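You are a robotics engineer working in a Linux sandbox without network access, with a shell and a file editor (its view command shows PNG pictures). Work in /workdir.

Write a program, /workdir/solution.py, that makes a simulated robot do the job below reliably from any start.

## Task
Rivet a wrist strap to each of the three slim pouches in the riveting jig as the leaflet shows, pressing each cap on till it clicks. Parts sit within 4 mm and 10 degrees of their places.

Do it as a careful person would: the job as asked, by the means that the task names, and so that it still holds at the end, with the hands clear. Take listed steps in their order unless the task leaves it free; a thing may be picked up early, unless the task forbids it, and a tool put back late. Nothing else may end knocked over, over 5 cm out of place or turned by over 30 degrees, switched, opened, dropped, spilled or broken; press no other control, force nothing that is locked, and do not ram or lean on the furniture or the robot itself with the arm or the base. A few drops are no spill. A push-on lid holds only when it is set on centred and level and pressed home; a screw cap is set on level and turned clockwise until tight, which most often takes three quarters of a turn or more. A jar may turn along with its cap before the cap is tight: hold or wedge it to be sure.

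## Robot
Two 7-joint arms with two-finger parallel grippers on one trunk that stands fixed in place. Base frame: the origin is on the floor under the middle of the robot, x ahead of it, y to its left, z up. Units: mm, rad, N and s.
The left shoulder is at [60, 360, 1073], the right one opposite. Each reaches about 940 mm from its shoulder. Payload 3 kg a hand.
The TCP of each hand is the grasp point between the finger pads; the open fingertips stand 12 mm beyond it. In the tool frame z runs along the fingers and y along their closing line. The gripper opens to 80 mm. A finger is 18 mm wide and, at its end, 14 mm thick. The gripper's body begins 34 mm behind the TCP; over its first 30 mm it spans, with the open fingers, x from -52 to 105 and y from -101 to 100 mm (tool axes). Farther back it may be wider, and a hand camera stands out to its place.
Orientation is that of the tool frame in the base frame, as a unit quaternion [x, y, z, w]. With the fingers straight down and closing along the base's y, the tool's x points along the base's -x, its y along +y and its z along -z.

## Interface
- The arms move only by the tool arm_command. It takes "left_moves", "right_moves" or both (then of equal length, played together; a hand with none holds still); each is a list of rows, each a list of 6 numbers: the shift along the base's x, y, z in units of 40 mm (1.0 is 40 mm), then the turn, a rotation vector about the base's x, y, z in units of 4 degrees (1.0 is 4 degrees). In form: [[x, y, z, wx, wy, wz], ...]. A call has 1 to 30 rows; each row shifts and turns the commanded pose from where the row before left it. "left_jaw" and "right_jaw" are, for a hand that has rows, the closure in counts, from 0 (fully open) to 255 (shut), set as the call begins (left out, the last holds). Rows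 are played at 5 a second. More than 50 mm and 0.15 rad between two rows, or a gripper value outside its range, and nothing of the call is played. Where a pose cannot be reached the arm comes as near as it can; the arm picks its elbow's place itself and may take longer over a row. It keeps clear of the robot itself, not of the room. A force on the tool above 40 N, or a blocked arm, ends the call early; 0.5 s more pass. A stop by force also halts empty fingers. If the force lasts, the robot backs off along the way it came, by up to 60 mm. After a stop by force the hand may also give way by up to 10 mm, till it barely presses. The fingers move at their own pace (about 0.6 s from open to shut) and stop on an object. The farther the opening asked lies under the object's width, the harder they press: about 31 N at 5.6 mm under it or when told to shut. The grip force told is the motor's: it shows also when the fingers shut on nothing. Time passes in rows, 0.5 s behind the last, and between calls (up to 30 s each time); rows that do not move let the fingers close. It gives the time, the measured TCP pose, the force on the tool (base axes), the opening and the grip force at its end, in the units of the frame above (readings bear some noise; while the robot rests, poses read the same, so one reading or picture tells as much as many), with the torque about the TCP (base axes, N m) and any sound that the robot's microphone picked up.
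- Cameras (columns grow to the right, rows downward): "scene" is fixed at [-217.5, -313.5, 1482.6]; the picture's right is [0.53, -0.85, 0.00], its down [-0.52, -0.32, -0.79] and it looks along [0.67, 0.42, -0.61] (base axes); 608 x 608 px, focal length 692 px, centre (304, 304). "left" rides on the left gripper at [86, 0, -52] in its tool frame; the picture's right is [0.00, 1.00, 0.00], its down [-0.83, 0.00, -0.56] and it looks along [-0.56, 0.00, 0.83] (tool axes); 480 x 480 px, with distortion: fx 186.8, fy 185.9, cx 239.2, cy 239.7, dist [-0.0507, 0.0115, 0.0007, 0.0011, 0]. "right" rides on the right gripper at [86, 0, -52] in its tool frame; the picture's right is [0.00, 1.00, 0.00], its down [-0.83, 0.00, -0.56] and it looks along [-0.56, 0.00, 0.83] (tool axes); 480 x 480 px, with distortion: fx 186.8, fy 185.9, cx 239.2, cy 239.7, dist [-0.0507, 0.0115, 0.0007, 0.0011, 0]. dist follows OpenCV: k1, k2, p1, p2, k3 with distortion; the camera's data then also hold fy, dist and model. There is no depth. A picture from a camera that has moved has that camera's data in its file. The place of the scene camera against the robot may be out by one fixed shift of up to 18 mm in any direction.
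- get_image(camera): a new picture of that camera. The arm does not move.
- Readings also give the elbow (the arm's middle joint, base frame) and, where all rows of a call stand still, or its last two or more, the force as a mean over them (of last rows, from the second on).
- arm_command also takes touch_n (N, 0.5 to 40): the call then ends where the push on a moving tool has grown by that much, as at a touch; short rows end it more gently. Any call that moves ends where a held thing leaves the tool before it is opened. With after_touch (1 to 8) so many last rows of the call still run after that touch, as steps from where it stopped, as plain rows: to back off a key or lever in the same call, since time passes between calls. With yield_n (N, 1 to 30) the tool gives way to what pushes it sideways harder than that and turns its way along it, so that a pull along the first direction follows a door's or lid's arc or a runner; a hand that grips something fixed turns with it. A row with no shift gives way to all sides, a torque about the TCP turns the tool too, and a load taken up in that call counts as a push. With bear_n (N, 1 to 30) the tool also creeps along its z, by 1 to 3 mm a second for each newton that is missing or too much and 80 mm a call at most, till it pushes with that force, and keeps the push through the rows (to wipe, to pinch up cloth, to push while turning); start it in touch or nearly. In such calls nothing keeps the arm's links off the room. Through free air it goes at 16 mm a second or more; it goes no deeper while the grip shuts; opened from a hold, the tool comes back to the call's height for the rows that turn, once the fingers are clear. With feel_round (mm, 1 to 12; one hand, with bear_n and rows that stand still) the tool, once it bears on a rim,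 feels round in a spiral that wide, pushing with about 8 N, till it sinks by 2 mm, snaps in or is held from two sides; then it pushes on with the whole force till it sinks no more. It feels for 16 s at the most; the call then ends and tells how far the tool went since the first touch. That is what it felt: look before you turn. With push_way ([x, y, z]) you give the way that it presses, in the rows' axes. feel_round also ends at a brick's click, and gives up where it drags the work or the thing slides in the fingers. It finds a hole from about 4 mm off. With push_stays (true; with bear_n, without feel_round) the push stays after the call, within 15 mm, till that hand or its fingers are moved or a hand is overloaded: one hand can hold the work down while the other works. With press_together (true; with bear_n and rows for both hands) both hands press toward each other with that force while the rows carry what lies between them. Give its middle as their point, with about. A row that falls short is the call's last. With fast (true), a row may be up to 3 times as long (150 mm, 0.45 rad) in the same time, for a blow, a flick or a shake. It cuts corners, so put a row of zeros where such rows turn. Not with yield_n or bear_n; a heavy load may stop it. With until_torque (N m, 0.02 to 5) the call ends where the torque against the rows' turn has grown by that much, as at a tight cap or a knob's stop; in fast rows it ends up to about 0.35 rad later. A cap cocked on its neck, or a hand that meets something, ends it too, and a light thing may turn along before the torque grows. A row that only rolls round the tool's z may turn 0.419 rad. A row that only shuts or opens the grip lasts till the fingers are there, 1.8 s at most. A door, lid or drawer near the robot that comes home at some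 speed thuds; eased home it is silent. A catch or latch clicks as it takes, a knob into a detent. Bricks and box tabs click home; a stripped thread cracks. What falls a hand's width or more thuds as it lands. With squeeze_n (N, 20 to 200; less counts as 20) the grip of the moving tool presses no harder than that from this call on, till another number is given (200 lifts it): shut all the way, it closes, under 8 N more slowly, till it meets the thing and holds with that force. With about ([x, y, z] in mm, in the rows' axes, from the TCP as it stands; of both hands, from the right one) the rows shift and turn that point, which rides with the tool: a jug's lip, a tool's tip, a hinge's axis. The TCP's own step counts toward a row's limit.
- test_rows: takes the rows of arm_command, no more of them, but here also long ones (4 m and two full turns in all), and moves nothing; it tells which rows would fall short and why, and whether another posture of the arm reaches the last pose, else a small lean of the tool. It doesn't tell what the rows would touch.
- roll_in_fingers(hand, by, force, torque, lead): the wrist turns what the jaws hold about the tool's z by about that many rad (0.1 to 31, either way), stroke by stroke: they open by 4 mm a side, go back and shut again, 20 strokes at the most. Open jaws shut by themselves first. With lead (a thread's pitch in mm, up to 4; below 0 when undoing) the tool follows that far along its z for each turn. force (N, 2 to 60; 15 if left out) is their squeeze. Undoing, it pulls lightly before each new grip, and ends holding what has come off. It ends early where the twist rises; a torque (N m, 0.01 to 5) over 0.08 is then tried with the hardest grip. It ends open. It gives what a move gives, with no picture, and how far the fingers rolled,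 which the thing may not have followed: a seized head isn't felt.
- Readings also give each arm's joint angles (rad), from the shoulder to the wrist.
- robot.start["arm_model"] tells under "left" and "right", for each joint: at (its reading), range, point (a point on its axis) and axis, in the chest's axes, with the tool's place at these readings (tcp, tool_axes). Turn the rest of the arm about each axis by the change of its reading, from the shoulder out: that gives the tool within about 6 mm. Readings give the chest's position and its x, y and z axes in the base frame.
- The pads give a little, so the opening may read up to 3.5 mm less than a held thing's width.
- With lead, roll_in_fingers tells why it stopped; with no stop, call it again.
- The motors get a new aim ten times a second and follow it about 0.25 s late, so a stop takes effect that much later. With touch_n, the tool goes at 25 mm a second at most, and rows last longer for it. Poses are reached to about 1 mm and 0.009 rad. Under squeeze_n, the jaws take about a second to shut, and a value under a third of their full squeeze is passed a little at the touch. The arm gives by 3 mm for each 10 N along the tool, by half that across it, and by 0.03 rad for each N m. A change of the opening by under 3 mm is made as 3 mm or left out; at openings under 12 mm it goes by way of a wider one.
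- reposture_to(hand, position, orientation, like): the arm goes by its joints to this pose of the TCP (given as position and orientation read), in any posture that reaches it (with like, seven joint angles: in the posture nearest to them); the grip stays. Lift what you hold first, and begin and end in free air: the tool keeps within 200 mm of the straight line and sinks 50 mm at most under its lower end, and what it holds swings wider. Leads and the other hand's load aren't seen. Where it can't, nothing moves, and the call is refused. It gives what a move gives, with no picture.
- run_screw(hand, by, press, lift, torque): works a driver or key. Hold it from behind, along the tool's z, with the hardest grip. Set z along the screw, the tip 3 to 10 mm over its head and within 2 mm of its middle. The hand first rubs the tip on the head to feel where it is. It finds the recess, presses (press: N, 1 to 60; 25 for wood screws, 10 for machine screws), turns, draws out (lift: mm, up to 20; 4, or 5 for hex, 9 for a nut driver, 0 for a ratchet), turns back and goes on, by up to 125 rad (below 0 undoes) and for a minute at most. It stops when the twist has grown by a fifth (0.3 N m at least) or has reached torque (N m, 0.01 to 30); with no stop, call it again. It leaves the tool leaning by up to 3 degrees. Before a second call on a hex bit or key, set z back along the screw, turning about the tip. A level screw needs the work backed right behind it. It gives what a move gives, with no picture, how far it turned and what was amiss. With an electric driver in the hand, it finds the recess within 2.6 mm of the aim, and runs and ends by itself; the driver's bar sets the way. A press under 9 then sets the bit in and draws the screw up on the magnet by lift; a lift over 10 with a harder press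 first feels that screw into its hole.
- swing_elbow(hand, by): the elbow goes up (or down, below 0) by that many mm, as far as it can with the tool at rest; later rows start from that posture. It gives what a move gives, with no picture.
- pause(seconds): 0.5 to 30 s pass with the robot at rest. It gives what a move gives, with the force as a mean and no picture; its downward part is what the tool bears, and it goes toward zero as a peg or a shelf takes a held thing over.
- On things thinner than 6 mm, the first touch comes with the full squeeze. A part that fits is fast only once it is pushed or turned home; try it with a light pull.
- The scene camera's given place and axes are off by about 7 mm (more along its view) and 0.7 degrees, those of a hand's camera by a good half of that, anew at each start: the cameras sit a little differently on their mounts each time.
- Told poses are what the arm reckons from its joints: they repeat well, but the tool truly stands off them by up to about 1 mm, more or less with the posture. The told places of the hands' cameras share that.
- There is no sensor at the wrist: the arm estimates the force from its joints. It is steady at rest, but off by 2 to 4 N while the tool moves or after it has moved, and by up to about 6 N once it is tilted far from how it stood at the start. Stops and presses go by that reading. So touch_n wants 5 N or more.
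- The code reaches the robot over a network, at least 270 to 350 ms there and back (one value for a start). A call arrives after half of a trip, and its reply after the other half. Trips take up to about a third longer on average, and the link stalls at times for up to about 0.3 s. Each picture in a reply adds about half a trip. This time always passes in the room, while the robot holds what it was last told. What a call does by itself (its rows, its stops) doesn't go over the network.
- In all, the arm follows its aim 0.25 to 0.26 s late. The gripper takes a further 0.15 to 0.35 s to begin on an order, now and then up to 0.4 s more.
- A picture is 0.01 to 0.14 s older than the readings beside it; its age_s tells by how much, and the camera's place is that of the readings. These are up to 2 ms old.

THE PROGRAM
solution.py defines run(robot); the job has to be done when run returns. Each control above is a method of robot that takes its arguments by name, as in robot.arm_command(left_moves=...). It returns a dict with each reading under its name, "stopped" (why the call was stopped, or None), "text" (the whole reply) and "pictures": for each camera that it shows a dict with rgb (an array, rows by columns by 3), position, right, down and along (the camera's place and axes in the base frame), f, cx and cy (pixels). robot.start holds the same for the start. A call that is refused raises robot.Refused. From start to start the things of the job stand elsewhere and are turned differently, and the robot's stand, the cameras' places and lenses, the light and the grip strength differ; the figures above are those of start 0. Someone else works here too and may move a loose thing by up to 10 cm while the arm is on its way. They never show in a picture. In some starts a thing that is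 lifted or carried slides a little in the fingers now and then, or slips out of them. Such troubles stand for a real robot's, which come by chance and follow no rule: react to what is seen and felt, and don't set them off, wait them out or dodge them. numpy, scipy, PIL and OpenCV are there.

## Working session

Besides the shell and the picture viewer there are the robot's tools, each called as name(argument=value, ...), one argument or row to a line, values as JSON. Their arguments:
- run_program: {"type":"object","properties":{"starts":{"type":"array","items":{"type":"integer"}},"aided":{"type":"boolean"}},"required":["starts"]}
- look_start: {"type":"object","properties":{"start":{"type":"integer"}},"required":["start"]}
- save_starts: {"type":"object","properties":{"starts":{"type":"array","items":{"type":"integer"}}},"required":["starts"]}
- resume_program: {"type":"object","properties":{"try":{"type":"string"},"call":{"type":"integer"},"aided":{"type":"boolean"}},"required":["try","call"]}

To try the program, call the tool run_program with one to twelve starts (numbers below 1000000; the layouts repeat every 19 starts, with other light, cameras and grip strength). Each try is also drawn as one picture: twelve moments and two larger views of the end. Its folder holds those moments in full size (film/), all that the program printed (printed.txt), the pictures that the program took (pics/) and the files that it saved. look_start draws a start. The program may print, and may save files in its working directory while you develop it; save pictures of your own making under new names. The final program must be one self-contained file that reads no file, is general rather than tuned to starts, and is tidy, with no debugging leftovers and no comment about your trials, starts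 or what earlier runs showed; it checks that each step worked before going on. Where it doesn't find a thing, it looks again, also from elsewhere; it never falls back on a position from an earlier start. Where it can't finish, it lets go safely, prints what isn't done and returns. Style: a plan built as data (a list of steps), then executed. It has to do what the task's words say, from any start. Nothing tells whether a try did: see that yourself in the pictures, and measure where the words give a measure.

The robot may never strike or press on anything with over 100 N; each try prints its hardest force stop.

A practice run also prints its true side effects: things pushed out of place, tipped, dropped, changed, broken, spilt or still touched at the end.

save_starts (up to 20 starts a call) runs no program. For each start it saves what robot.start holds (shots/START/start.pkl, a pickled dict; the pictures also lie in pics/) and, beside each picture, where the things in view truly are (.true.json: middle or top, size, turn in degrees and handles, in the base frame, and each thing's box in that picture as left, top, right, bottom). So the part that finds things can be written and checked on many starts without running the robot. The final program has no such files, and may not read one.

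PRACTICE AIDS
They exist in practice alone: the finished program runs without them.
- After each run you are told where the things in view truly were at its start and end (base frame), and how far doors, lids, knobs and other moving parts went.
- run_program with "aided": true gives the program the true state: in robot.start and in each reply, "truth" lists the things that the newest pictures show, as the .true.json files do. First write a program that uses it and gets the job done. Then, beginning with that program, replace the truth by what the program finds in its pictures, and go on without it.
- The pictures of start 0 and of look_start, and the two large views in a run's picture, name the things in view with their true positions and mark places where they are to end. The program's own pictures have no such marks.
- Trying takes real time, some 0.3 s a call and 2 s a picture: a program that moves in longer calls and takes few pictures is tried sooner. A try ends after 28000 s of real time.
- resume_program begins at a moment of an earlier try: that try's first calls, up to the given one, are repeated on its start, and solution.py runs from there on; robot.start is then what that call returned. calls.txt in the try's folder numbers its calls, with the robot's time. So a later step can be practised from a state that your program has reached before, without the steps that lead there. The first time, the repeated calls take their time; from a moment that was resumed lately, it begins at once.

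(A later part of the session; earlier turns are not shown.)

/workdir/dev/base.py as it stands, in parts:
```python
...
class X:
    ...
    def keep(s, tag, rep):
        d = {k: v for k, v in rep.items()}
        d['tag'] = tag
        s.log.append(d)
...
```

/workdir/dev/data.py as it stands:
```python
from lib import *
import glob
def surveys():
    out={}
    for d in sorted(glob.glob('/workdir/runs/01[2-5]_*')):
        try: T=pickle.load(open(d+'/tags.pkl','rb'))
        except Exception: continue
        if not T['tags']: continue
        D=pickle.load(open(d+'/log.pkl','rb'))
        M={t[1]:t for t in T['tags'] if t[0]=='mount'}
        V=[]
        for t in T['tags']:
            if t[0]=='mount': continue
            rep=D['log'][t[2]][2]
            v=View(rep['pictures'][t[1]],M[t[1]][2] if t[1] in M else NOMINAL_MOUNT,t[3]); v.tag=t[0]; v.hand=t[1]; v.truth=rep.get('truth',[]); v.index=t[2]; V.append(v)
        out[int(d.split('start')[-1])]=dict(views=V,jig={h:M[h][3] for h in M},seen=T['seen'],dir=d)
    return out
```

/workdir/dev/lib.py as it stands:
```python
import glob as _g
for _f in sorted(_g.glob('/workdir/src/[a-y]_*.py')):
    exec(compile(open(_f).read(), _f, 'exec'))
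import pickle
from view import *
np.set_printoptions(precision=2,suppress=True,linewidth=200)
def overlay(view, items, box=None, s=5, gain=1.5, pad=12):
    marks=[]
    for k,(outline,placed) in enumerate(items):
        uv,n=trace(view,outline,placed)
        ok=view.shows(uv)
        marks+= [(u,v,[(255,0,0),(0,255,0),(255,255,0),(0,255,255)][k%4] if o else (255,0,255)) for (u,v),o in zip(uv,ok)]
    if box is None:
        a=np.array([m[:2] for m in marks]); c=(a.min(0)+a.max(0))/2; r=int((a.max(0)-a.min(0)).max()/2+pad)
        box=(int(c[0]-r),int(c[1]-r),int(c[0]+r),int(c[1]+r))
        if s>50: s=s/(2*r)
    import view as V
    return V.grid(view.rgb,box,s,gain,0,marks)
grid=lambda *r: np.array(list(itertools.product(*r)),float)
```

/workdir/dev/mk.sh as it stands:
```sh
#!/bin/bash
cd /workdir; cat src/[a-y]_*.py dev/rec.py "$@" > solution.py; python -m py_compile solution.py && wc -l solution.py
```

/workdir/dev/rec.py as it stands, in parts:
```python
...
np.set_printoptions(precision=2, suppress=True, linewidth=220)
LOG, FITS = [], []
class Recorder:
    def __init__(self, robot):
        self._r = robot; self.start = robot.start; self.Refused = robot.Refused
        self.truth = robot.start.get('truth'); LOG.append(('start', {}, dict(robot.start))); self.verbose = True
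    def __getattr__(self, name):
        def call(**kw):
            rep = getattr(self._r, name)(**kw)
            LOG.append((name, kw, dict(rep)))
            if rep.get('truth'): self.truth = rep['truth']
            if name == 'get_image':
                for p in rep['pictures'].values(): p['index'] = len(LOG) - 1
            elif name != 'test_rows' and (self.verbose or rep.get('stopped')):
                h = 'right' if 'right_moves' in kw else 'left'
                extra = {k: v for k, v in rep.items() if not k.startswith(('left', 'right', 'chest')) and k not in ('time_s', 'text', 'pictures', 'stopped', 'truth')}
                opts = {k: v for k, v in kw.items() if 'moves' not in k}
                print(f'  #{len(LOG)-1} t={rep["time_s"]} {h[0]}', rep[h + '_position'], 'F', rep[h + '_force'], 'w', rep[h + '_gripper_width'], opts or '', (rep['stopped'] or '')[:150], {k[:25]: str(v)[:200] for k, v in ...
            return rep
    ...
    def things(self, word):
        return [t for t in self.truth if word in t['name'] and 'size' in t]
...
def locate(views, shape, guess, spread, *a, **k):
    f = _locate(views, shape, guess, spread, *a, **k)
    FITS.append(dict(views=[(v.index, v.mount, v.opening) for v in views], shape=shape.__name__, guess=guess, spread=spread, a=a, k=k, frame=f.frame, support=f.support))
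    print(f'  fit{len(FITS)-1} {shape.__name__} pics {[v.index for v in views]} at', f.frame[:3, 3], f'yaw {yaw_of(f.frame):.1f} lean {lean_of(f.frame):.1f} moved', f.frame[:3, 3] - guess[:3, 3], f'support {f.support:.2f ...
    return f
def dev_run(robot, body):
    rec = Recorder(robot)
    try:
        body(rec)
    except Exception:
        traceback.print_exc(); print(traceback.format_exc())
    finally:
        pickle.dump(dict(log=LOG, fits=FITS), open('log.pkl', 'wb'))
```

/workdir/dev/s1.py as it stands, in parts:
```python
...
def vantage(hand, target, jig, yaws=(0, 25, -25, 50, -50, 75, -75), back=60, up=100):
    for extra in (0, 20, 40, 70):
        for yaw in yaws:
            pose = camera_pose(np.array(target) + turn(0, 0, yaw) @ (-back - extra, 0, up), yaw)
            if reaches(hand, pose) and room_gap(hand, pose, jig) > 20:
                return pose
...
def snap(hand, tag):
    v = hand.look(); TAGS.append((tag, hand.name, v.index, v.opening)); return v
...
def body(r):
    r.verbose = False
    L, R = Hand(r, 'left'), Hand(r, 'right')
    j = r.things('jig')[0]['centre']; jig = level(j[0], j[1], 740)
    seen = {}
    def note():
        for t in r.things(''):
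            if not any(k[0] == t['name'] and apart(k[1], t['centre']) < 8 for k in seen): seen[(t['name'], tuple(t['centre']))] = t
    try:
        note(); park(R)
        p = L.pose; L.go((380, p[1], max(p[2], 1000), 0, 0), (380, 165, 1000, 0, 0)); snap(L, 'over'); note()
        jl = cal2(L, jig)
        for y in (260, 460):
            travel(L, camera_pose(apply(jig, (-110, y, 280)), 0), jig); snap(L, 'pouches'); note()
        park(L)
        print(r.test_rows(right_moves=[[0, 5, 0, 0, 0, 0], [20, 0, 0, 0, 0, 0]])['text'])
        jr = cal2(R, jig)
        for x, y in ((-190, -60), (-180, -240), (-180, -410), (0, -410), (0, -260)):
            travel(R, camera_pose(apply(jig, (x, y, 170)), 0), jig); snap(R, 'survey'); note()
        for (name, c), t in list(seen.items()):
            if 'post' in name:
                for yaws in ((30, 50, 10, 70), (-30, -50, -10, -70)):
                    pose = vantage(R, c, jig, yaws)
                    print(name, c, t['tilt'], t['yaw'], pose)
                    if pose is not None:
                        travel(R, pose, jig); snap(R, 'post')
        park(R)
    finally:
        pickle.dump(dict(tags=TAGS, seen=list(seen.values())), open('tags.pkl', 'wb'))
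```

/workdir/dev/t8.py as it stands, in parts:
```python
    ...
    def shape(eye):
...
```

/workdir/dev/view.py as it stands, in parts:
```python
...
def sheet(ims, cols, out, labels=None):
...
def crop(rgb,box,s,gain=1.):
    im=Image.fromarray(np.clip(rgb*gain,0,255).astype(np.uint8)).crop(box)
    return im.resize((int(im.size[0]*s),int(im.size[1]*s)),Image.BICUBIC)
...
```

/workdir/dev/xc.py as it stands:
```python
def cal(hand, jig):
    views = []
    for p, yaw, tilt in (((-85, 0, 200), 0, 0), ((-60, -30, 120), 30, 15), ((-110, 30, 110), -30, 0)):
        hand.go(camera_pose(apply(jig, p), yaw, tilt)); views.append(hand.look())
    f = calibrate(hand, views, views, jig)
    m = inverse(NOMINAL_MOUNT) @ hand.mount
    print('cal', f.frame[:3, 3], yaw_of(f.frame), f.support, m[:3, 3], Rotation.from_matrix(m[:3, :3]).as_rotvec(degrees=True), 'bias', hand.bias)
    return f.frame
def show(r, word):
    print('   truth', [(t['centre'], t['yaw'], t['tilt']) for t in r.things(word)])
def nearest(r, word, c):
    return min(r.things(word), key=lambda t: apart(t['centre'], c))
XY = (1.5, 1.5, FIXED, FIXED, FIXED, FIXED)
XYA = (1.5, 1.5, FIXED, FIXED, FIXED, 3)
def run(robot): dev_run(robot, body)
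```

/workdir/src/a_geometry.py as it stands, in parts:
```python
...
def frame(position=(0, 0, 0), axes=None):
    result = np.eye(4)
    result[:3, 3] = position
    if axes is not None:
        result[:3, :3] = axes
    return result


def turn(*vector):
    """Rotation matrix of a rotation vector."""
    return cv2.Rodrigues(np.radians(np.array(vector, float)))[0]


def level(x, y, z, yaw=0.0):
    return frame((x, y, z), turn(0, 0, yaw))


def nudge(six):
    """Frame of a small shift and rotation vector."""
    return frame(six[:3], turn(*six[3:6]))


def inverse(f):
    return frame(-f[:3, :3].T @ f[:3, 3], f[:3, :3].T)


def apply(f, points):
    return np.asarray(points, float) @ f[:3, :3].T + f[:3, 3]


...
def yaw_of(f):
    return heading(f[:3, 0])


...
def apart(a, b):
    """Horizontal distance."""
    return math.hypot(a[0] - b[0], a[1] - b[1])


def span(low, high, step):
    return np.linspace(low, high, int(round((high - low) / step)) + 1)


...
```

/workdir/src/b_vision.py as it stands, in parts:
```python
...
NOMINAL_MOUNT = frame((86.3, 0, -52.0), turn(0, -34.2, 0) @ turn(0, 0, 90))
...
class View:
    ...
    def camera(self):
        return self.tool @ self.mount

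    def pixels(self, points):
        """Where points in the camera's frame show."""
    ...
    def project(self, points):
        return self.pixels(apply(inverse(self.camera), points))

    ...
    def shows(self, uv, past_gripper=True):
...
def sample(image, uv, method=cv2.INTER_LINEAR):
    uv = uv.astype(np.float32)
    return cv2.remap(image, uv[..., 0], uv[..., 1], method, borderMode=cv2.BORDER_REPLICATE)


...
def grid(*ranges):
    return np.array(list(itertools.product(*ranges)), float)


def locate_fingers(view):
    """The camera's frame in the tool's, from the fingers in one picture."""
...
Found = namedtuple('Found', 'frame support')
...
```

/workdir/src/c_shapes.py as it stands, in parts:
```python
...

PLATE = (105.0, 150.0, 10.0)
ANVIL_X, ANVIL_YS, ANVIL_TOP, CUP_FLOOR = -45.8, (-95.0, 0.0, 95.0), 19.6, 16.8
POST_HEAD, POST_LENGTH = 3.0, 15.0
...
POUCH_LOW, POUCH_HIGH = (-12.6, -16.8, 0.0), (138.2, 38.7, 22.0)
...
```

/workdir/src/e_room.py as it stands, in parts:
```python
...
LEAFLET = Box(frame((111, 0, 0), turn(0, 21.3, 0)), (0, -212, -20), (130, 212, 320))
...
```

View /workdir/tmp/a.png

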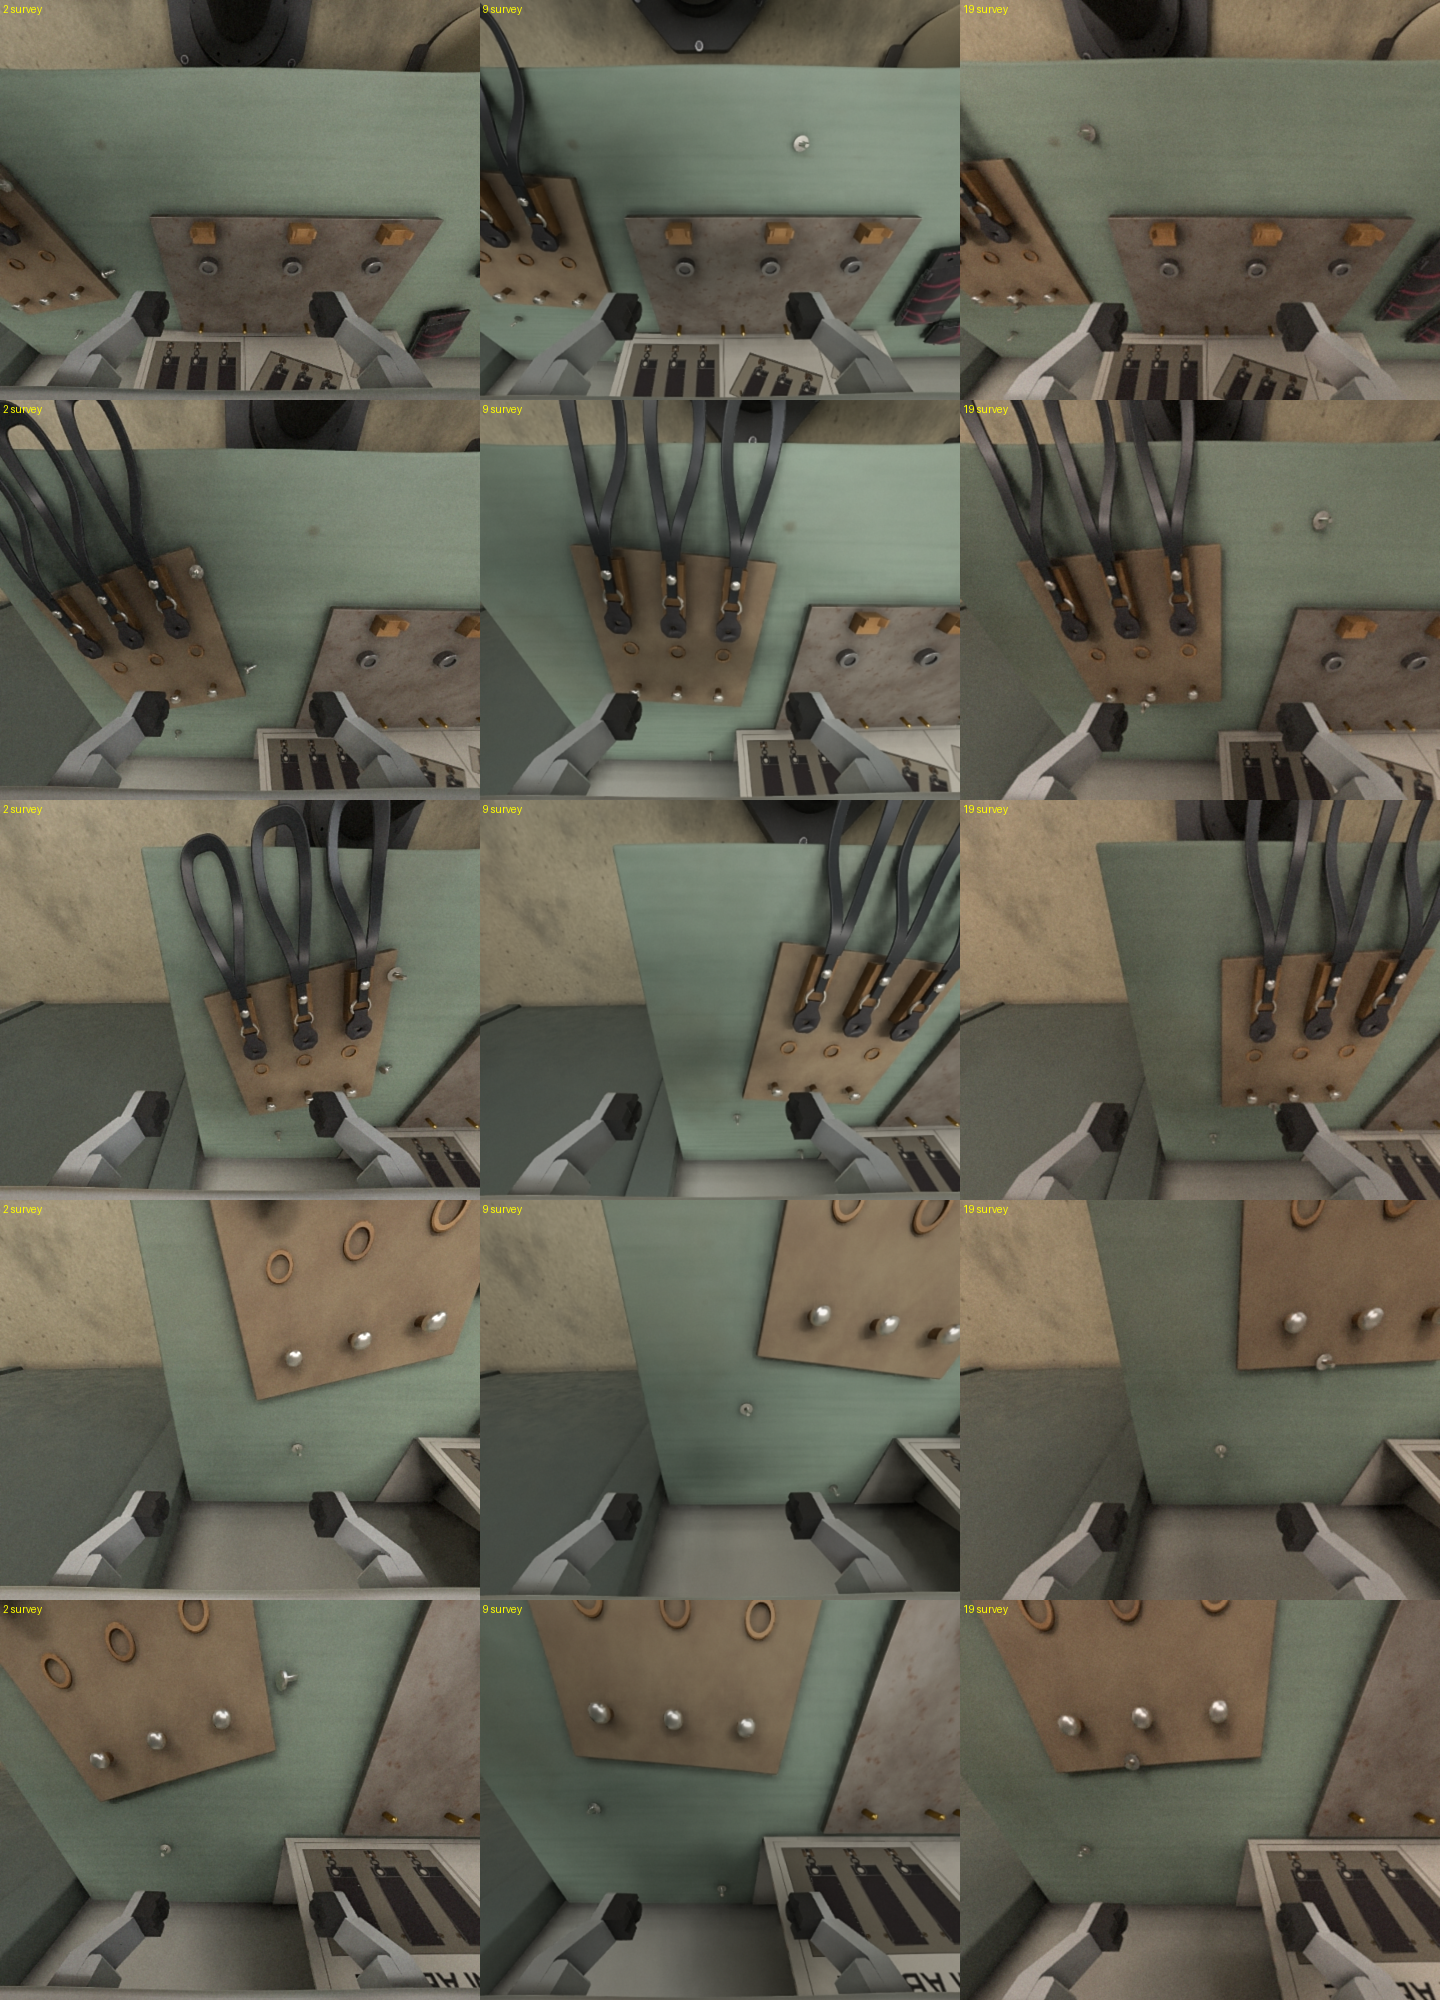

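```bash
cd /workdir; cat > src/f_finding.py <<'E'


# ---------------------------------------------------------------- finding things

def tints(view):
    """Logarithms of red and blue against green, with the gripper's grey body as neutral."""
    logs = np.log(view.smooth + 4)
    tint = np.dstack([logs[..., 0] - logs[..., 1], logs[..., 2] - logs[..., 1]])
    return tint - np.median(tint[-25:].reshape(-1, 2), axis=0)


def redness(view):
    """How much redder than the green table top each pixel is."""
    red = tints(view)[..., 0]
    return red - np.percentile(red[view.hidden == 0], 15)


def darkness(view, width):
    """Logarithm of how much darker each pixel is than what surrounds things of this many pixels."""
    green = np.log(cv2.GaussianBlur(view.rgb[..., 1], (0, 0), 1.0) + 4)
    return cv2.morphologyEx(green, cv2.MORPH_BLACKHAT, np.ones((width, width), np.uint8))


def greyness(view):
    """How much nearer to grey each pixel is than its surroundings."""
    tint = tints(view)
    around = np.dstack([cv2.medianBlur(np.clip(128 + 200 * tint[..., k], 0, 255).astype(np.uint8), 41) for k in (0, 1)])
    around = (around.astype(np.float32) - 128) / 200
    return ((around - tint) * around).sum(-1) / ((around ** 2).sum(-1) + 0.002)


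def soft(values, low, high):
    """From -1 at `low` to 1 at `high`."""
    return np.clip(2 * (values - low) / (high - low) - 1, -1, 1).astype(np.float32)


class Chart:
    """A level grid of cells, onto which pictures are laid as if seen from straight above."""

    def __init__(self, base, xs, ys, z, cell):
        self.cell = cell
        xs, ys = np.arange(*xs, cell), np.arange(*ys, cell)
        self.points = apply(base, np.stack([*np.meshgrid(xs, ys, indexing='ij'), np.full((len(xs), len(ys)), z)], -1))
        self.yaw = yaw_of(base)

    def lay(self, view, image, jig=None):
        """The image's value at each cell, and how finely the picture shows the cell (0: not at all)."""
        seen = apply(inverse(view.camera), self.points)
        uv = view.pixels(seen)
        shown = view.shows(uv) & (np.hypot(seen[..., 0], seen[..., 1]) < 2 * seen[..., 2])
        if jig is not None:
            shown &= ~behind_leaflet(view.camera[:3, 3], self.points, jig)
        reach = np.linalg.norm(seen, axis=-1)
        return sample(image, uv), shown * (view.camera[2, 3] - self.points[..., 2]) * (200 / reach) ** 3 / 200

    def merge(self, views, feature, jig=None, doubt=1e-3):
        laid = [self.lay(view, feature(view), jig) for view in views]
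        return (sum(value * weight for value, weight in laid) / (doubt + sum(weight for _, weight in laid))).astype(np.float32)

    def kernel(self, patches, yaw):
        """Patches are (low corner, high corner, value); later ones cover earlier ones."""
        half = int(max(np.hypot(*np.abs([low, high]).max(0)) for low, high, _ in patches) / self.cell) + 1
        steps = np.arange(-half, half + 1) * self.cell
        local = np.stack(np.meshgrid(steps, steps, indexing='ij'), -1) @ turn(0, 0, yaw)[:2, :2]
        kernel = np.zeros(local.shape[:2], np.float32)
        for low, high, value in patches:
            kernel[((local >= low) & (local <= high)).all(-1)] = value
        for sign in (1, -1):
            kernel[kernel * sign > 0] /= 2 * max(abs(kernel[kernel * sign > 0].sum()), 1)
        return kernel

    def match(self, values, patches, yaws):
        """For each cell the best agreement (up to 1) with a pattern centred there, and its yaw."""
        stack = np.stack([cv2.filter2D(values, -1, self.kernel(patches, yaw), borderType=cv2.BORDER_CONSTANT) for yaw in yaws])
        return stack.max(0), np.asarray(yaws)[stack.argmax(0)]

    def peaks(self, score, least, spacing, yaws=None):
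        """The best places in falling order."""
        score, found = score.copy(), []
        while score.max() > least and len(found) < 12:
            cell = np.unravel_index(score.argmax(), score.shape)
            place = self.points[cell]
            found.append(Found(level(*place, self.yaw + (0 if yaws is None else yaws[cell])), float(score[cell])))
            score[np.linalg.norm(self.points - place, axis=-1) < spacing] = -np.inf
        return found


def behind_leaflet(eye, points, jig):
    local = inverse(jig @ LEAFLET.frame)
    eye, points = apply(local, eye), apply(local, points)
    share = eye[0] / np.minimum(eye[0] - points[..., 0], -1e-6)
    return (points[..., 0] > -5) & (np.abs(eye[1] + share * (points[..., 1] - eye[1])) < LEAFLET.high[1] + 5)


def spot_jig(view):
    chart = Chart(np.eye(4), (150, 1000), (-550, 850), TABLE_ABOUT + PLATE[2], 3.0)
    x, y, _ = PLATE
    patches = [((-x - 25, -y - 15), (x - 10, y + 15), -1), ((-x, -y), (x, y), 1)]
    score, yaws = chart.match(chart.merge([view], lambda v: soft(redness(v), 0.05, 0.25)), patches, span(-15, 15, 3))
    return [Found(found.frame @ level(0, 0, -PLATE[2]), found.support) for found in chart.peaks(score, 0.55, 200, yaws)]


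def spot_board(views, jig):
    chart = Chart(jig, (-300, 300), (-650, -100), BOARD[2], 2.5)
    x, y, _ = BOARD
    patches = [((-x - 12, -y - 12), (x + 12, y + 12), -1), ((-x, -y), (x, y), 1)]
    patches += [((-x - 12, row - 9), (TAB_X + 9, row + 9), -1) for row in BOARD_ROWS]
    values = chart.merge(views, lambda v: np.minimum(soft(redness(v), 0.15, 0.4), -soft(darkness(v, 31), 0.3, 0.7)), jig)
    score, yaws = chart.match(values, patches, span(-60, 60, 3))
    return [Found(found.frame @ level(0, 0, -BOARD[2]), found.support) for found in chart.peaks(score, 0.5, 200, yaws)]


def spot_pouches(views, jig):
    """Frames at the pouches' middles; which end has the flap is left open."""
    chart = Chart(jig, *TABLE_TOP, 14.0, 2.5)
    x, y = (np.subtract(POUCH_HIGH, POUCH_LOW) / 2)[:2]
    patches = [((-x - 10, -y - 10), (x + 10, y + 10), -1), ((-x, -y), (x, y), 1)]
    values = chart.merge(views, lambda v: soft(darkness(v, 121), 0.2, 0.6), jig)
    score, yaws = chart.match(values, patches, span(-90, 86, 4))
    return [Found(found.frame @ level(0, 0, -14), found.support) for found in chart.peaks(score, 0.5, 55, yaws)]
E
python - <<'E'
p='/workdir/src/c_shapes.py'; s=open(p).read()
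s=s.replace("PLATE = (105.0, 150.0, 10.0)\n","""TABLE_ABOUT = 740.0
TABLE_TOP = ((-230.0, 235.0), (-490.0, 680.0))
BOARD = (85.0, 95.0, 9.0)
BOARD_ROWS, TAB_X, TAB_Z, CAP_X, CAP_Z = (50.0, 0.0, -50.0), -33.5, 21.0, 62.0, 19.0
PLATE = (105.0, 150.0, 10.0)
""")
open(p,'w').write(s)
E
cd dev; cat > t9.py <<'E'
from data import *
import time
S=surveys()
for s,d in S.items():
    V=d['views']; jig=d['jig']['left']
    v=V[0]; m=v.mount; v.mount=NOMINAL_MOUNT@nudge(locate_fingers(v).x); t=time.time()
    f=spot_jig(v); t1=time.time()
    print(s,'jig',[(x.frame[:3,3]-jig[:3,3],round(yaw_of(x.frame)),round(x.support,2)) for x in f])
    B=[t for t in d['seen'] if 'board' in t['name']]
    f=spot_board([v for v in V if v.tag=='survey'],d['jig']['right']); t2=time.time()
    print('   board',[(x.frame[:2,3]-(B[0]['centre'][:2] if B else 0),round(yaw_of(x.frame)-(B[0]['yaw']+90 if B else 0)),round(x.support,2)) for x in f])
    P=[t for t in d['seen'] if 'pouch' in t['name']]
    f=spot_pouches([v for v in V if v.tag=='pouches'],jig); t3=time.time()
    o=[]
    for x in f:
        p=min(P,key=lambda t:apart(t['centre'],x.frame[:3,3])); o.append((x.frame[:2,3]-p['centre'][:2],round((yaw_of(x.frame)-p['yaw']+90)%180-90),round(x.support,2)))
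    print('   pouch',o,'t %.1f %.1f %.1f'%(t1-t,t2-t1,t3-t2))
E
python t9.py | sed 's/array//g'
```

```text
2 jig [(([-1.04, -2.43, -0.33]), 0, 0.71)]
   board []
   pouch [(([ 1.49, -1.26]), 0, 0.68), (([ 1.66, -0.63]), -2, 0.62)] t 0.1 0.2 0.2
6 jig [(([-1.84, -0.93,  0.1 ]), 0, 0.71)]
   board []
   pouch [(([ 1.12, -1.85]), 1, 0.67), (([1.28, 1.12]), 0, 0.65), (([-0.04,  1.1 ]), 1, 0.62)] t 0.1 0.2 0.2
9 jig [(([-3.48, -2.2 , -0.12]), 0, 0.67)]
   board []
   pouch [(([1.14, 0.91]), -1, 0.73), (([-0.8 , -0.28]), -1, 0.53), (([ 2.23, -0.96]), 0, 0.5)] t 0.1 0.2 0.2
19 jig [(([-0.44,  1.4 ,  0.19]), 0, 0.71)]
   board []
   pouch [(([ 1.57, -0.95]), 1, 0.72), (([-0.24,  0.09]), 1, 0.62), (([-1.82, -0.85]), -2, 0.56)] t 0.1 0.2 0.2
20 jig [(([-0.49,  2.32, -0.31]), 0, 0.7)]
   board []
   pouch [(([-1.38,  1.13]), 2, 0.67), (([-2.18,  0.14]), -2, 0.6), (([-2.74,  1.21]), 1, 0.53)] t 0.1 0.2 0.2
22 jig [(([-1.04, -2.7 , -0.02]), 0, 0.72)]
   board []
   pouch [(([0.65, 1.15]), 2, 0.64), (([1.4 , 1.98]), 1, 0.61), (([-3.4 ,  0.39]), 1, 0.5)] t 0.1 0.2 0.2
23 jig [(([-0.7 ,  0.15, -0.32]), 0, 0.73)]
   board []
   pouch [(([-0.12,  0.39]), 2, 0.67), (([ 0.28, -0.81]), -2, 0.59)] t 0.1 0.2 0.2
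26 jig [(([-1.86, -0.17, -0.02]), 0, 0.73)]
   board []
   pouch [(([-0.08, -1.42]), -1, 0.61), (([-1.86,  8.16]), 5, 0.52)] t 0.1 0.2 0.2
27 jig [(([-0.11, -0.32, -0.33]), 0, 0.72)]
   board []
   pouch [(([ 0.17, -1.2 ]), -1, 0.57), (([ 1.34, -2.25]), 1, 0.54)] t 0.1 0.2 0.2
29 jig [(([-3.91,  1.17,  0.49]), 0, 0.7)]
   board []
   pouch [(([-0.25,  1.44]), 2, 0.7), (([ 1.12, -0.62]), 1, 0.66), (([-1.07, -0.08]), 1, 0.52)] t 0.1 0.2 0.2
```

```bash
cd /workdir/dev; cat > t10.py <<'E'
from data import *
S=surveys(); ims=[]
def im(v,k=2): return cv2.resize(np.clip(128+127*v[::-1,::-1],0,255).astype(np.uint8),None,fx=k,fy=k,interpolation=cv2.INTER_NEAREST)
for s in (2,9,19,26):
    d=S[s]; V=d['views']; jig=d['jig']['left']
    ch=Chart(jig,*TABLE_TOP,14,2.5)
    a=ch.merge([v for v in V if v.tag=='pouches'],lambda v: soft(darkness(v,121),.2,.6),jig)
    ch=Chart(jig,*TABLE_TOP,9,2.5)
    b=ch.merge([v for v in V if v.tag=='survey'],lambda v: soft(redness(v),.15,.4),jig)
    c=ch.merge([v for v in V if v.tag=='survey'],lambda v: -soft(darkness(v,31),.3,.7),jig)
    ims+=[im(a,1),im(b,1),im(c,1)]
sheet(ims,3,'a.png')
E
python t10.py
```

```text
(no output)
```

View /workdir/tmp/a.png

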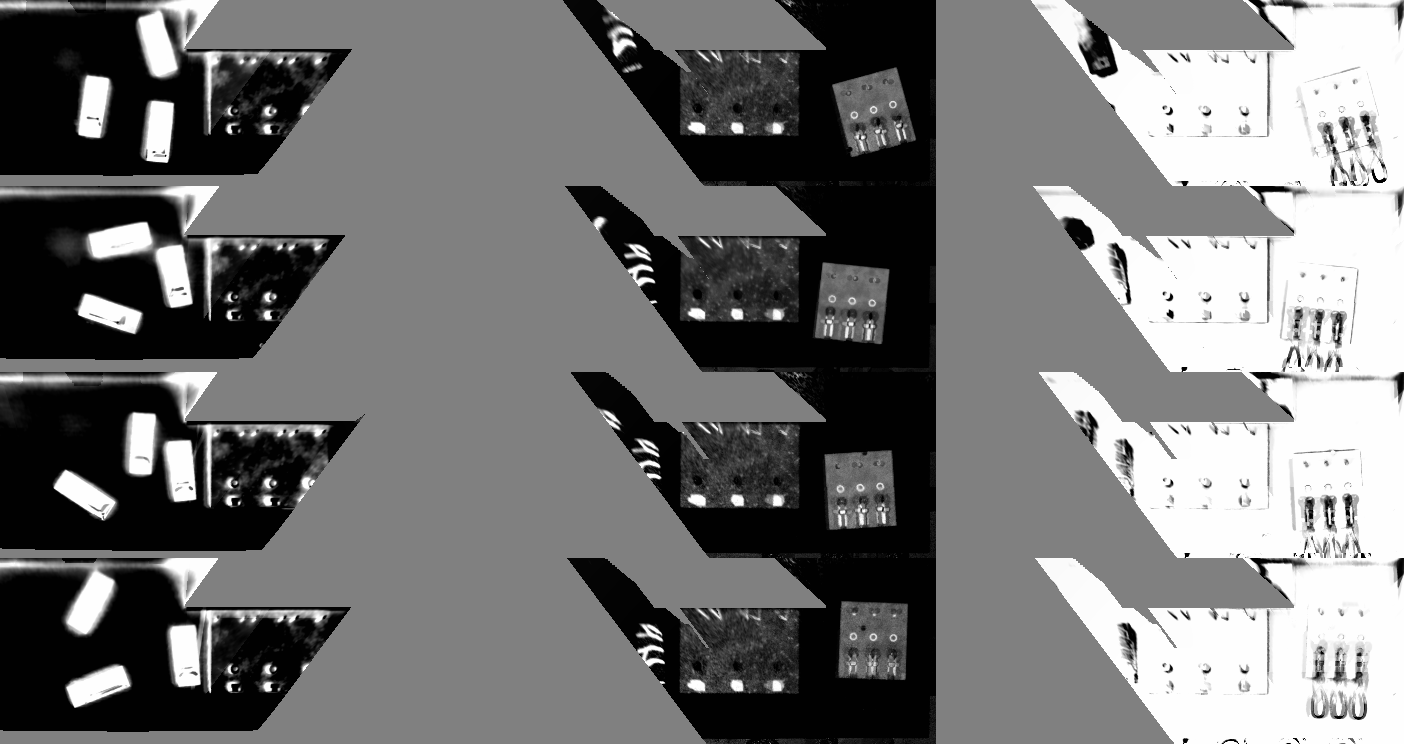

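```bash
cd /workdir; python - <<'E'
p='/workdir/src/f_finding.py'; s=open(p).read()
s=s.replace("soft(redness(v), 0.05, 0.25)","soft(redness(v), 0.05, 0.17)")
s=s.replace("np.minimum(soft(redness(v), 0.15, 0.4), -soft(darkness(v, 31), 0.3, 0.7))","soft(redness(v), 0.12, 0.24)")
s=s.replace("    patches += [((-x - 12, row - 9), (TAB_X + 9, row + 9), -1) for row in BOARD_ROWS]\n","    patches += [((TAB_X - 12, row - 9), (TAB_X + 9, row + 9), -1) for row in BOARD_ROWS]\n")
s=s.replace("soft(darkness(v, 121), 0.2, 0.6), jig)","np.minimum(soft(darkness(v, 121), 0.2, 0.6), soft(redness(v), 0.03, 0.1)), jig)")
open(p,'w').write(s)
E
cd dev; python t9.py | sed 's/array//g'
cat > t10.py <<'E'
from data import *
S=surveys(); ims=[]
def im(v,k=2): return cv2.resize(np.clip(128+127*v[::-1,::-1],0,255).astype(np.uint8),None,fx=k,fy=k,interpolation=cv2.INTER_NEAREST)
for s in (2,9,19,26,22,29):
    d=S[s]; V=d['views']; jig=d['jig']['right']
    ch=Chart(jig,(-230,235),(-490,100),6,1)
    b=ch.merge([v for v in V if v.tag=='survey'],greyness,jig)
    ims+=[im(b,1)]
sheet(ims,3,'a.png')
E
python t10.py
```

```text
2 jig [(([-1.04, -2.43, -0.33]), 0, 0.96)]
   board [(([9.66, 2.03]), 0, 0.6)]
   pouch [(([1.49, 1.24]), 0, 0.88), (([-0.84, -0.64]), -2, 0.86), (([-2.02, -0.83]), 1, 0.8)] t 0.1 0.2 0.3
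6 jig [(([-1.84, -0.93,  0.1 ]), 0, 0.96)]
   board [(([ 6.56, -0.99]), 0, 0.54)]
   pouch [(([ 1.12, -1.85]), 1, 0.86), (([-1.22,  1.13]), 0, 0.86), (([-0.04,  1.1 ]), 1, 0.84)] t 0.1 0.2 0.2
9 jig [(([-3.48, -2.2 , -0.12]), 0, 0.94)]
   board [(([ 8.03, -1.57]), 0, 0.59)]
   pouch [(([-1.35, -1.59]), -1, 0.86), (([-0.8 , -0.28]), -1, 0.86), (([-2.78,  1.53]), 0, 0.86)] t 0.1 0.2 0.3
19 jig [(([-0.44,  1.4 ,  0.19]), 0, 0.96)]
   board [(([9.67, 2.82]), 2, 0.58)]
   pouch [(([-0.24,  0.09]), 1, 0.87), (([-0.93, -0.96]), 1, 0.87), (([-1.82, -0.85]), -2, 0.85)] t 0.1 0.2 0.2
20 jig [(([-0.49,  2.32, -0.31]), 0, 0.96)]
   board [(([8.36, 1.71]), 0, 0.56)]
   pouch [(([-2.18,  0.14]), -2, 0.86), (([-2.74,  1.21]), 1, 0.84), (([-1.38, -1.37]), -2, 0.83)] t 0.1 0.2 0.2
22 jig [(([-1.04, -2.7 , -0.02]), 0, 0.96)]
   board [(([ 7.13, -1.43]), 0, 0.53)]
   pouch [(([1.4 , 1.98]), 1, 0.85), (([-0.9,  0.4]), 1, 0.84), (([0.65, 1.15]), 2, 0.84)] t 0.1 0.2 0.2
23 jig [(([-0.7 ,  0.15, -0.32]), 0, 0.97)]
   board [(([9.51, 0.18]), 1, 0.58)]
   pouch [(([-0.12,  0.39]), -2, 0.85), (([ 0.28, -0.81]), -2, 0.85), (([-2.2 ,  0.86]), -1, 0.82)] t 0.1 0.2 0.2
26 jig [(([-1.86, -0.17, -0.02]), 0, 0.96)]
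   board [(([10.16, -0.29]), -1, 0.53)]
   pouch [(([-0.08, -1.42]), -1, 0.85), (([-1.85,  0.66]), 1, 0.84), (([-3.1 , -0.21]), -1, 0.81)] t 0.1 0.2 0.2
27 jig [(([-0.11, -0.32, -0.33]), 0, 0.97)]
   board [(([8.26, 3.44]), 0, 0.55)]
   pouch [(([ 0.17, -1.2 ]), -1, 0.86), (([1.35, 0.25]), 1, 0.85), (([-0.93,  0.28]), -2, 0.83)] t 0.1 0.2 0.2
29 jig [(([-3.91,  1.17,  0.49]), 0, 0.96)]
   board [(([ 8.67, -0.84]), 0, 0.56)]
   pouch [(([-0.25,  1.44]), -2, 0.86), (([-1.38, -0.63]), 1, 0.86), (([-1.09,  2.42]), 1, 0.85)] t 0.1 0.2 0.2
```

View /workdir/tmp/a.png

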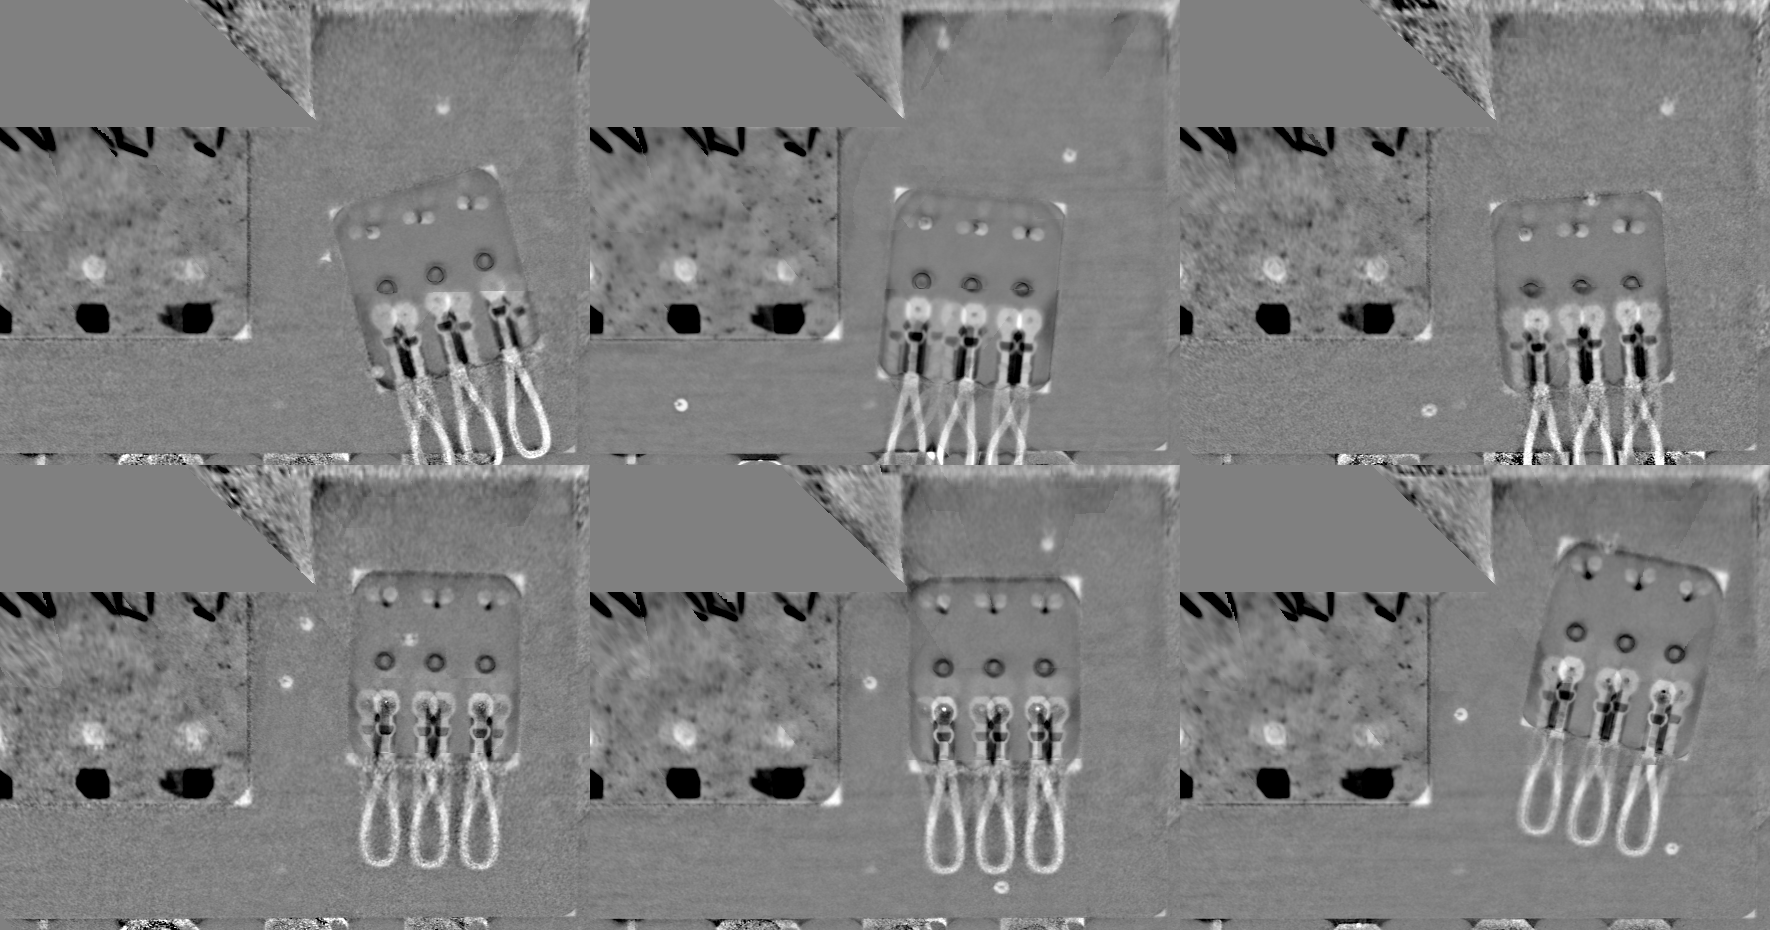

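```bash
cd /workdir; sed -i 's/BOARD = (85.0, 95.0, 9.0)/BOARD = (95.0, 85.0, 9.0)/' src/c_shapes.py; cd dev; cat > t10.py <<'E'
from data import *
S=surveys()
for s,d in S.items():
    V=[v for v in d['views'] if v.tag=='survey']; jig=d['jig']['right']
    b=spot_board(V,jig)[0]; B=[t for t in d['seen'] if 'board' in t['name']]
    def at(v,p,r=3):
        uv=v.project(np.array(p)+grid(span(-r,r,1),span(-r,r,1),[0]))[None]
        return np.median(sample(tints(v),uv)[0],0)
    print(s,b.frame[:2,3]-B[0]['centre'][:2],round(b.support,2),'table',at(V[0],apply(jig,(-150,60,0))),at(V[4],apply(jig,(200,-340,0))),'board',at(V[4],apply(b.frame,(30,25,9))),'jig',at(V[0],apply(jig,(0,-50,10)),9),'posts',*[at(min(V,key=lambda v:np.linalg.norm(v.camera[:3,3]+(40,0,0)-t['centre'])),np.array(t['centre'])-(0,0,4)) for t in d['seen'] if 'post' in t['name']])
E
python t10.py
```

```text
2 [-0.34 -0.46] 0.8 table [-0.1 -0.1] [-0.12 -0.09] board [ 0.14 -0.19] jig [ 0.07 -0.1 ] posts [-0.04 -0.07] [-0.   -0.09] [ 0.01 -0.06]
6 [-3.44 -0.94] 0.77 table [-0.11 -0.09] [-0.13 -0.1 ] board [ 0.13 -0.19] jig [ 0.07 -0.09] posts [-0.01 -0.11] [ 0.   -0.05] [-0.01 -0.07]
9 [-1.96  0.99] 0.8 table [-0.11 -0.07] [-0.15 -0.07] board [ 0.12 -0.16] jig [ 0.06 -0.07] posts [-0.   -0.02] [-0.   -0.07] [-0.03 -0.05]
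19 [-0.35  0.38] 0.78 table [-0.12 -0.1 ] [-0.13 -0.1 ] board [ 0.13 -0.19] jig [ 0.07 -0.09] posts [-0.02 -0.08] [-0.02 -0.08] [ 0.01 -0.1 ]
20 [-1.64  1.74] 0.79 table [-0.12 -0.07] [-0.15 -0.11] board [ 0.11 -0.17] jig [ 0.06 -0.07] posts [-0.03 -0.08] [-0.01 -0.03] [-0.02 -0.05]
22 [-2.87 -1.39] 0.77 table [-0.12 -0.06] [-0.15 -0.09] board [ 0.11 -0.18] jig [ 0.06 -0.08] posts [-0.03 -0.08] [-0.   -0.04] [-0.05 -0.06]
23 [-0.49  0.2 ] 0.78 table [-0.13 -0.07] [-0.14 -0.09] board [ 0.11 -0.17] jig [ 0.05 -0.09] posts [-0.03 -0.07] [-0.04 -0.  ] [-0.03 -0.04]
26 [-2.33  2.24] 0.74 table [-0.13 -0.09] [-0.14 -0.09] board [ 0.02 -0.08] jig [ 0.05 -0.08] posts [-0.01 -0.06] [-0.02 -0.05] [ 0.01 -0.08]
27 [-1.73  0.93] 0.79 table [-0.13 -0.09] [-0.14 -0.1 ] board [ 0.12 -0.18] jig [ 0.06 -0.09] posts [-0.03 -0.01] [-0.03 -0.07] [-0.03 -0.09]
29 [ 1.17 -0.83] 0.78 table [-0.12 -0.08] [-0.13 -0.09] board [ 0.13 -0.18] jig [ 0.06 -0.09] posts [-0.01 -0.04] [-0.02 -0.02] [ 0.03 -0.06]
```

```bash
cd /workdir/dev; cat > t11.py <<'E'
from data import *
S=surveys(); ims=[];lab=[]
for s in (2,23,19,29):
    d=S[s]
    for v in d['views']:
        if v.tag!='post': continue
        P=[t for t in v.truth if 'post' in t['name']]
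        t=min(P,key=lambda t:np.linalg.norm(v.project(np.array(t['centre']))-(240,240)))
        u,w=v.project(np.array(t['centre'])).astype(int)
        ims.append(crop(v.rgb,(u-25,w-25,u+25,w+25),5,1.3)); lab.append(f"{s} {t['tilt']} z{t['centre'][2]}")
sheet(ims,6,'a.png',lab)
E
python t11.py
```

```text
(no output)
```

View /workdir/tmp/a.png

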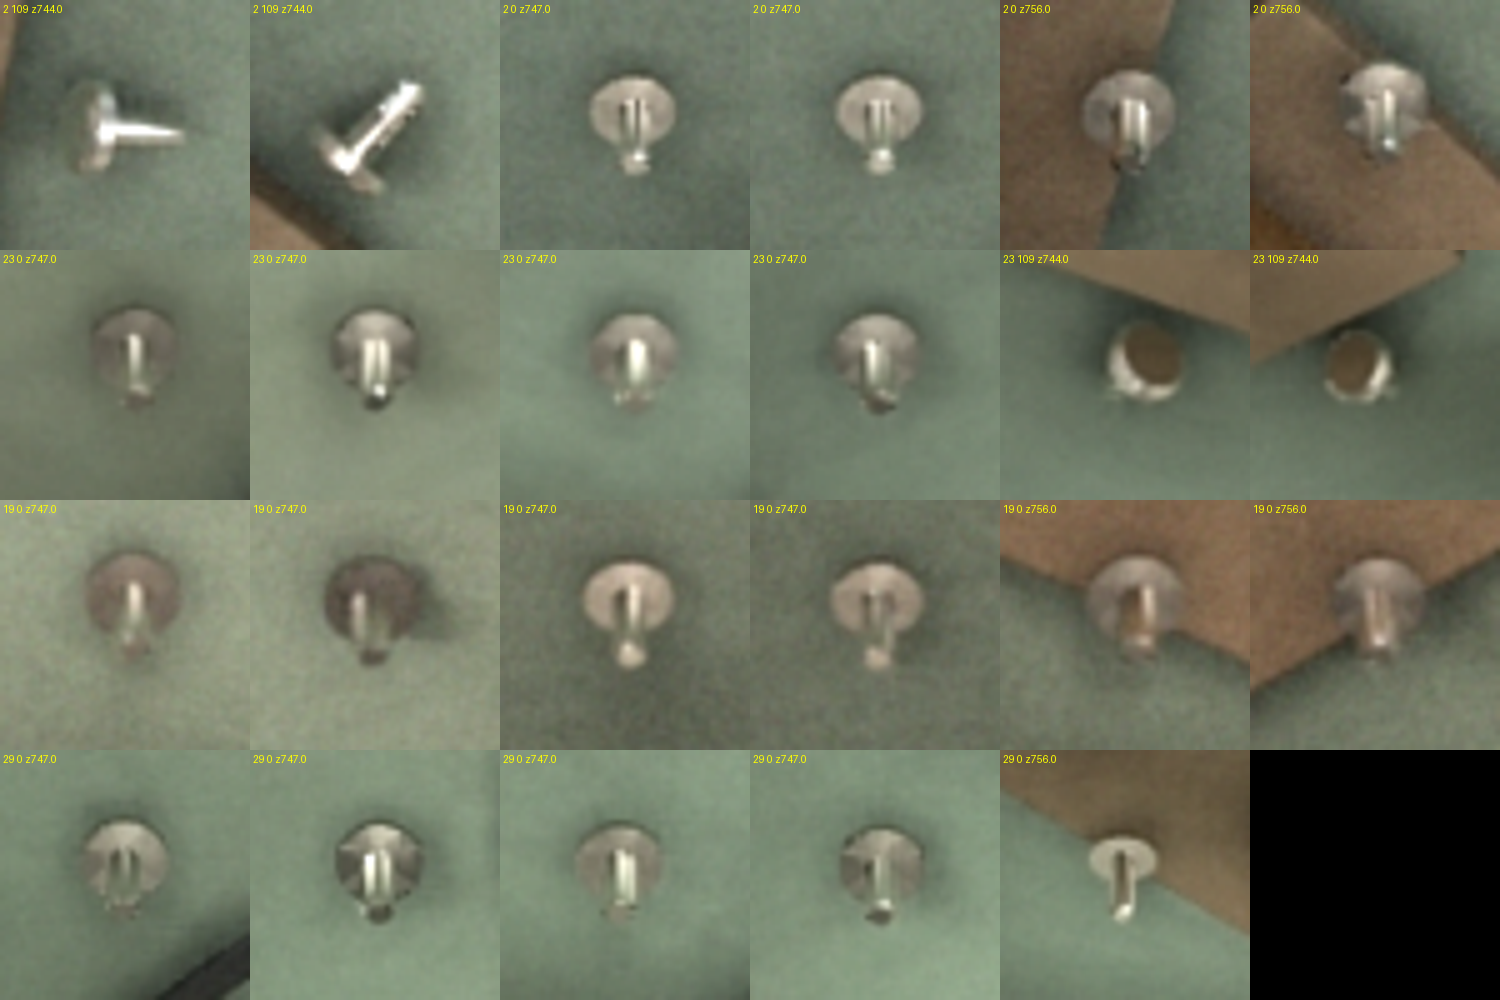

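```bash
cd /workdir; python - <<'E'
p='dev/rec.py'; s=open(p).read()
s=s.replace("LOG, FITS = [], []\n","""LOG, FITS = [], []
import builtins
NOTES = open('notes.txt', 'w')
def say(*a): builtins.print(*a); builtins.print(*a, file=NOTES, flush=True)
def note(*a): builtins.print(*a, file=NOTES, flush=True)
""")
s=s.replace("                print(f'  #{","                note(f'  #{").replace("    print(f'  fit{","    note(f'  fit{")
s=s.replace("        traceback.print_exc(); print(traceback.format_exc())","        say(traceback.format_exc())")
open(p,'w').write(s)
p='dev/s1.py'; s=open(p).read()
s=s.replace("print(","note(").replace("def note():","def keep():").replace("; note()","; keep()").replace("        note(); park","        keep(); park")
s=s.replace("    j = r.things('jig')[0]['centre']; jig = level(j[0], j[1], 740)\n","")
s=s.replace("snap(L, 'over'); keep()","v = snap(L, 'over'); keep()\n        v.mount = NOMINAL_MOUNT @ nudge(locate_fingers(v).x); jig = spot_jig(v)[0].frame")
s=s.replace("""        note(r.test_rows(right_moves=[[0, 5, 0, 0, 0, 0], [20, 0, 0, 0, 0, 0]])['text'])\n""","")
s=s.replace("""                for yaws in ((30, 50, 10, 70), (-30, -50, -10, -70)):
                    pose = vantage(R, c, jig, yaws)""","""                for yaws, back in (((0, 30, -30, 60, -60, 90, -90), 0), ((40, 60, 20, 0), 65), ((-40, -60, -20, 0), 65)):
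                    pose = vantage(R, c, jig, yaws, back)""")
s=s.replace("(0, 20, 40, 70)","(0, 20, 40, 70, 100, 130)")
open(p,'w').write(s)
E
dev/mk.sh dev/xc.py dev/s1.py
```

```text
872 solution.py
```

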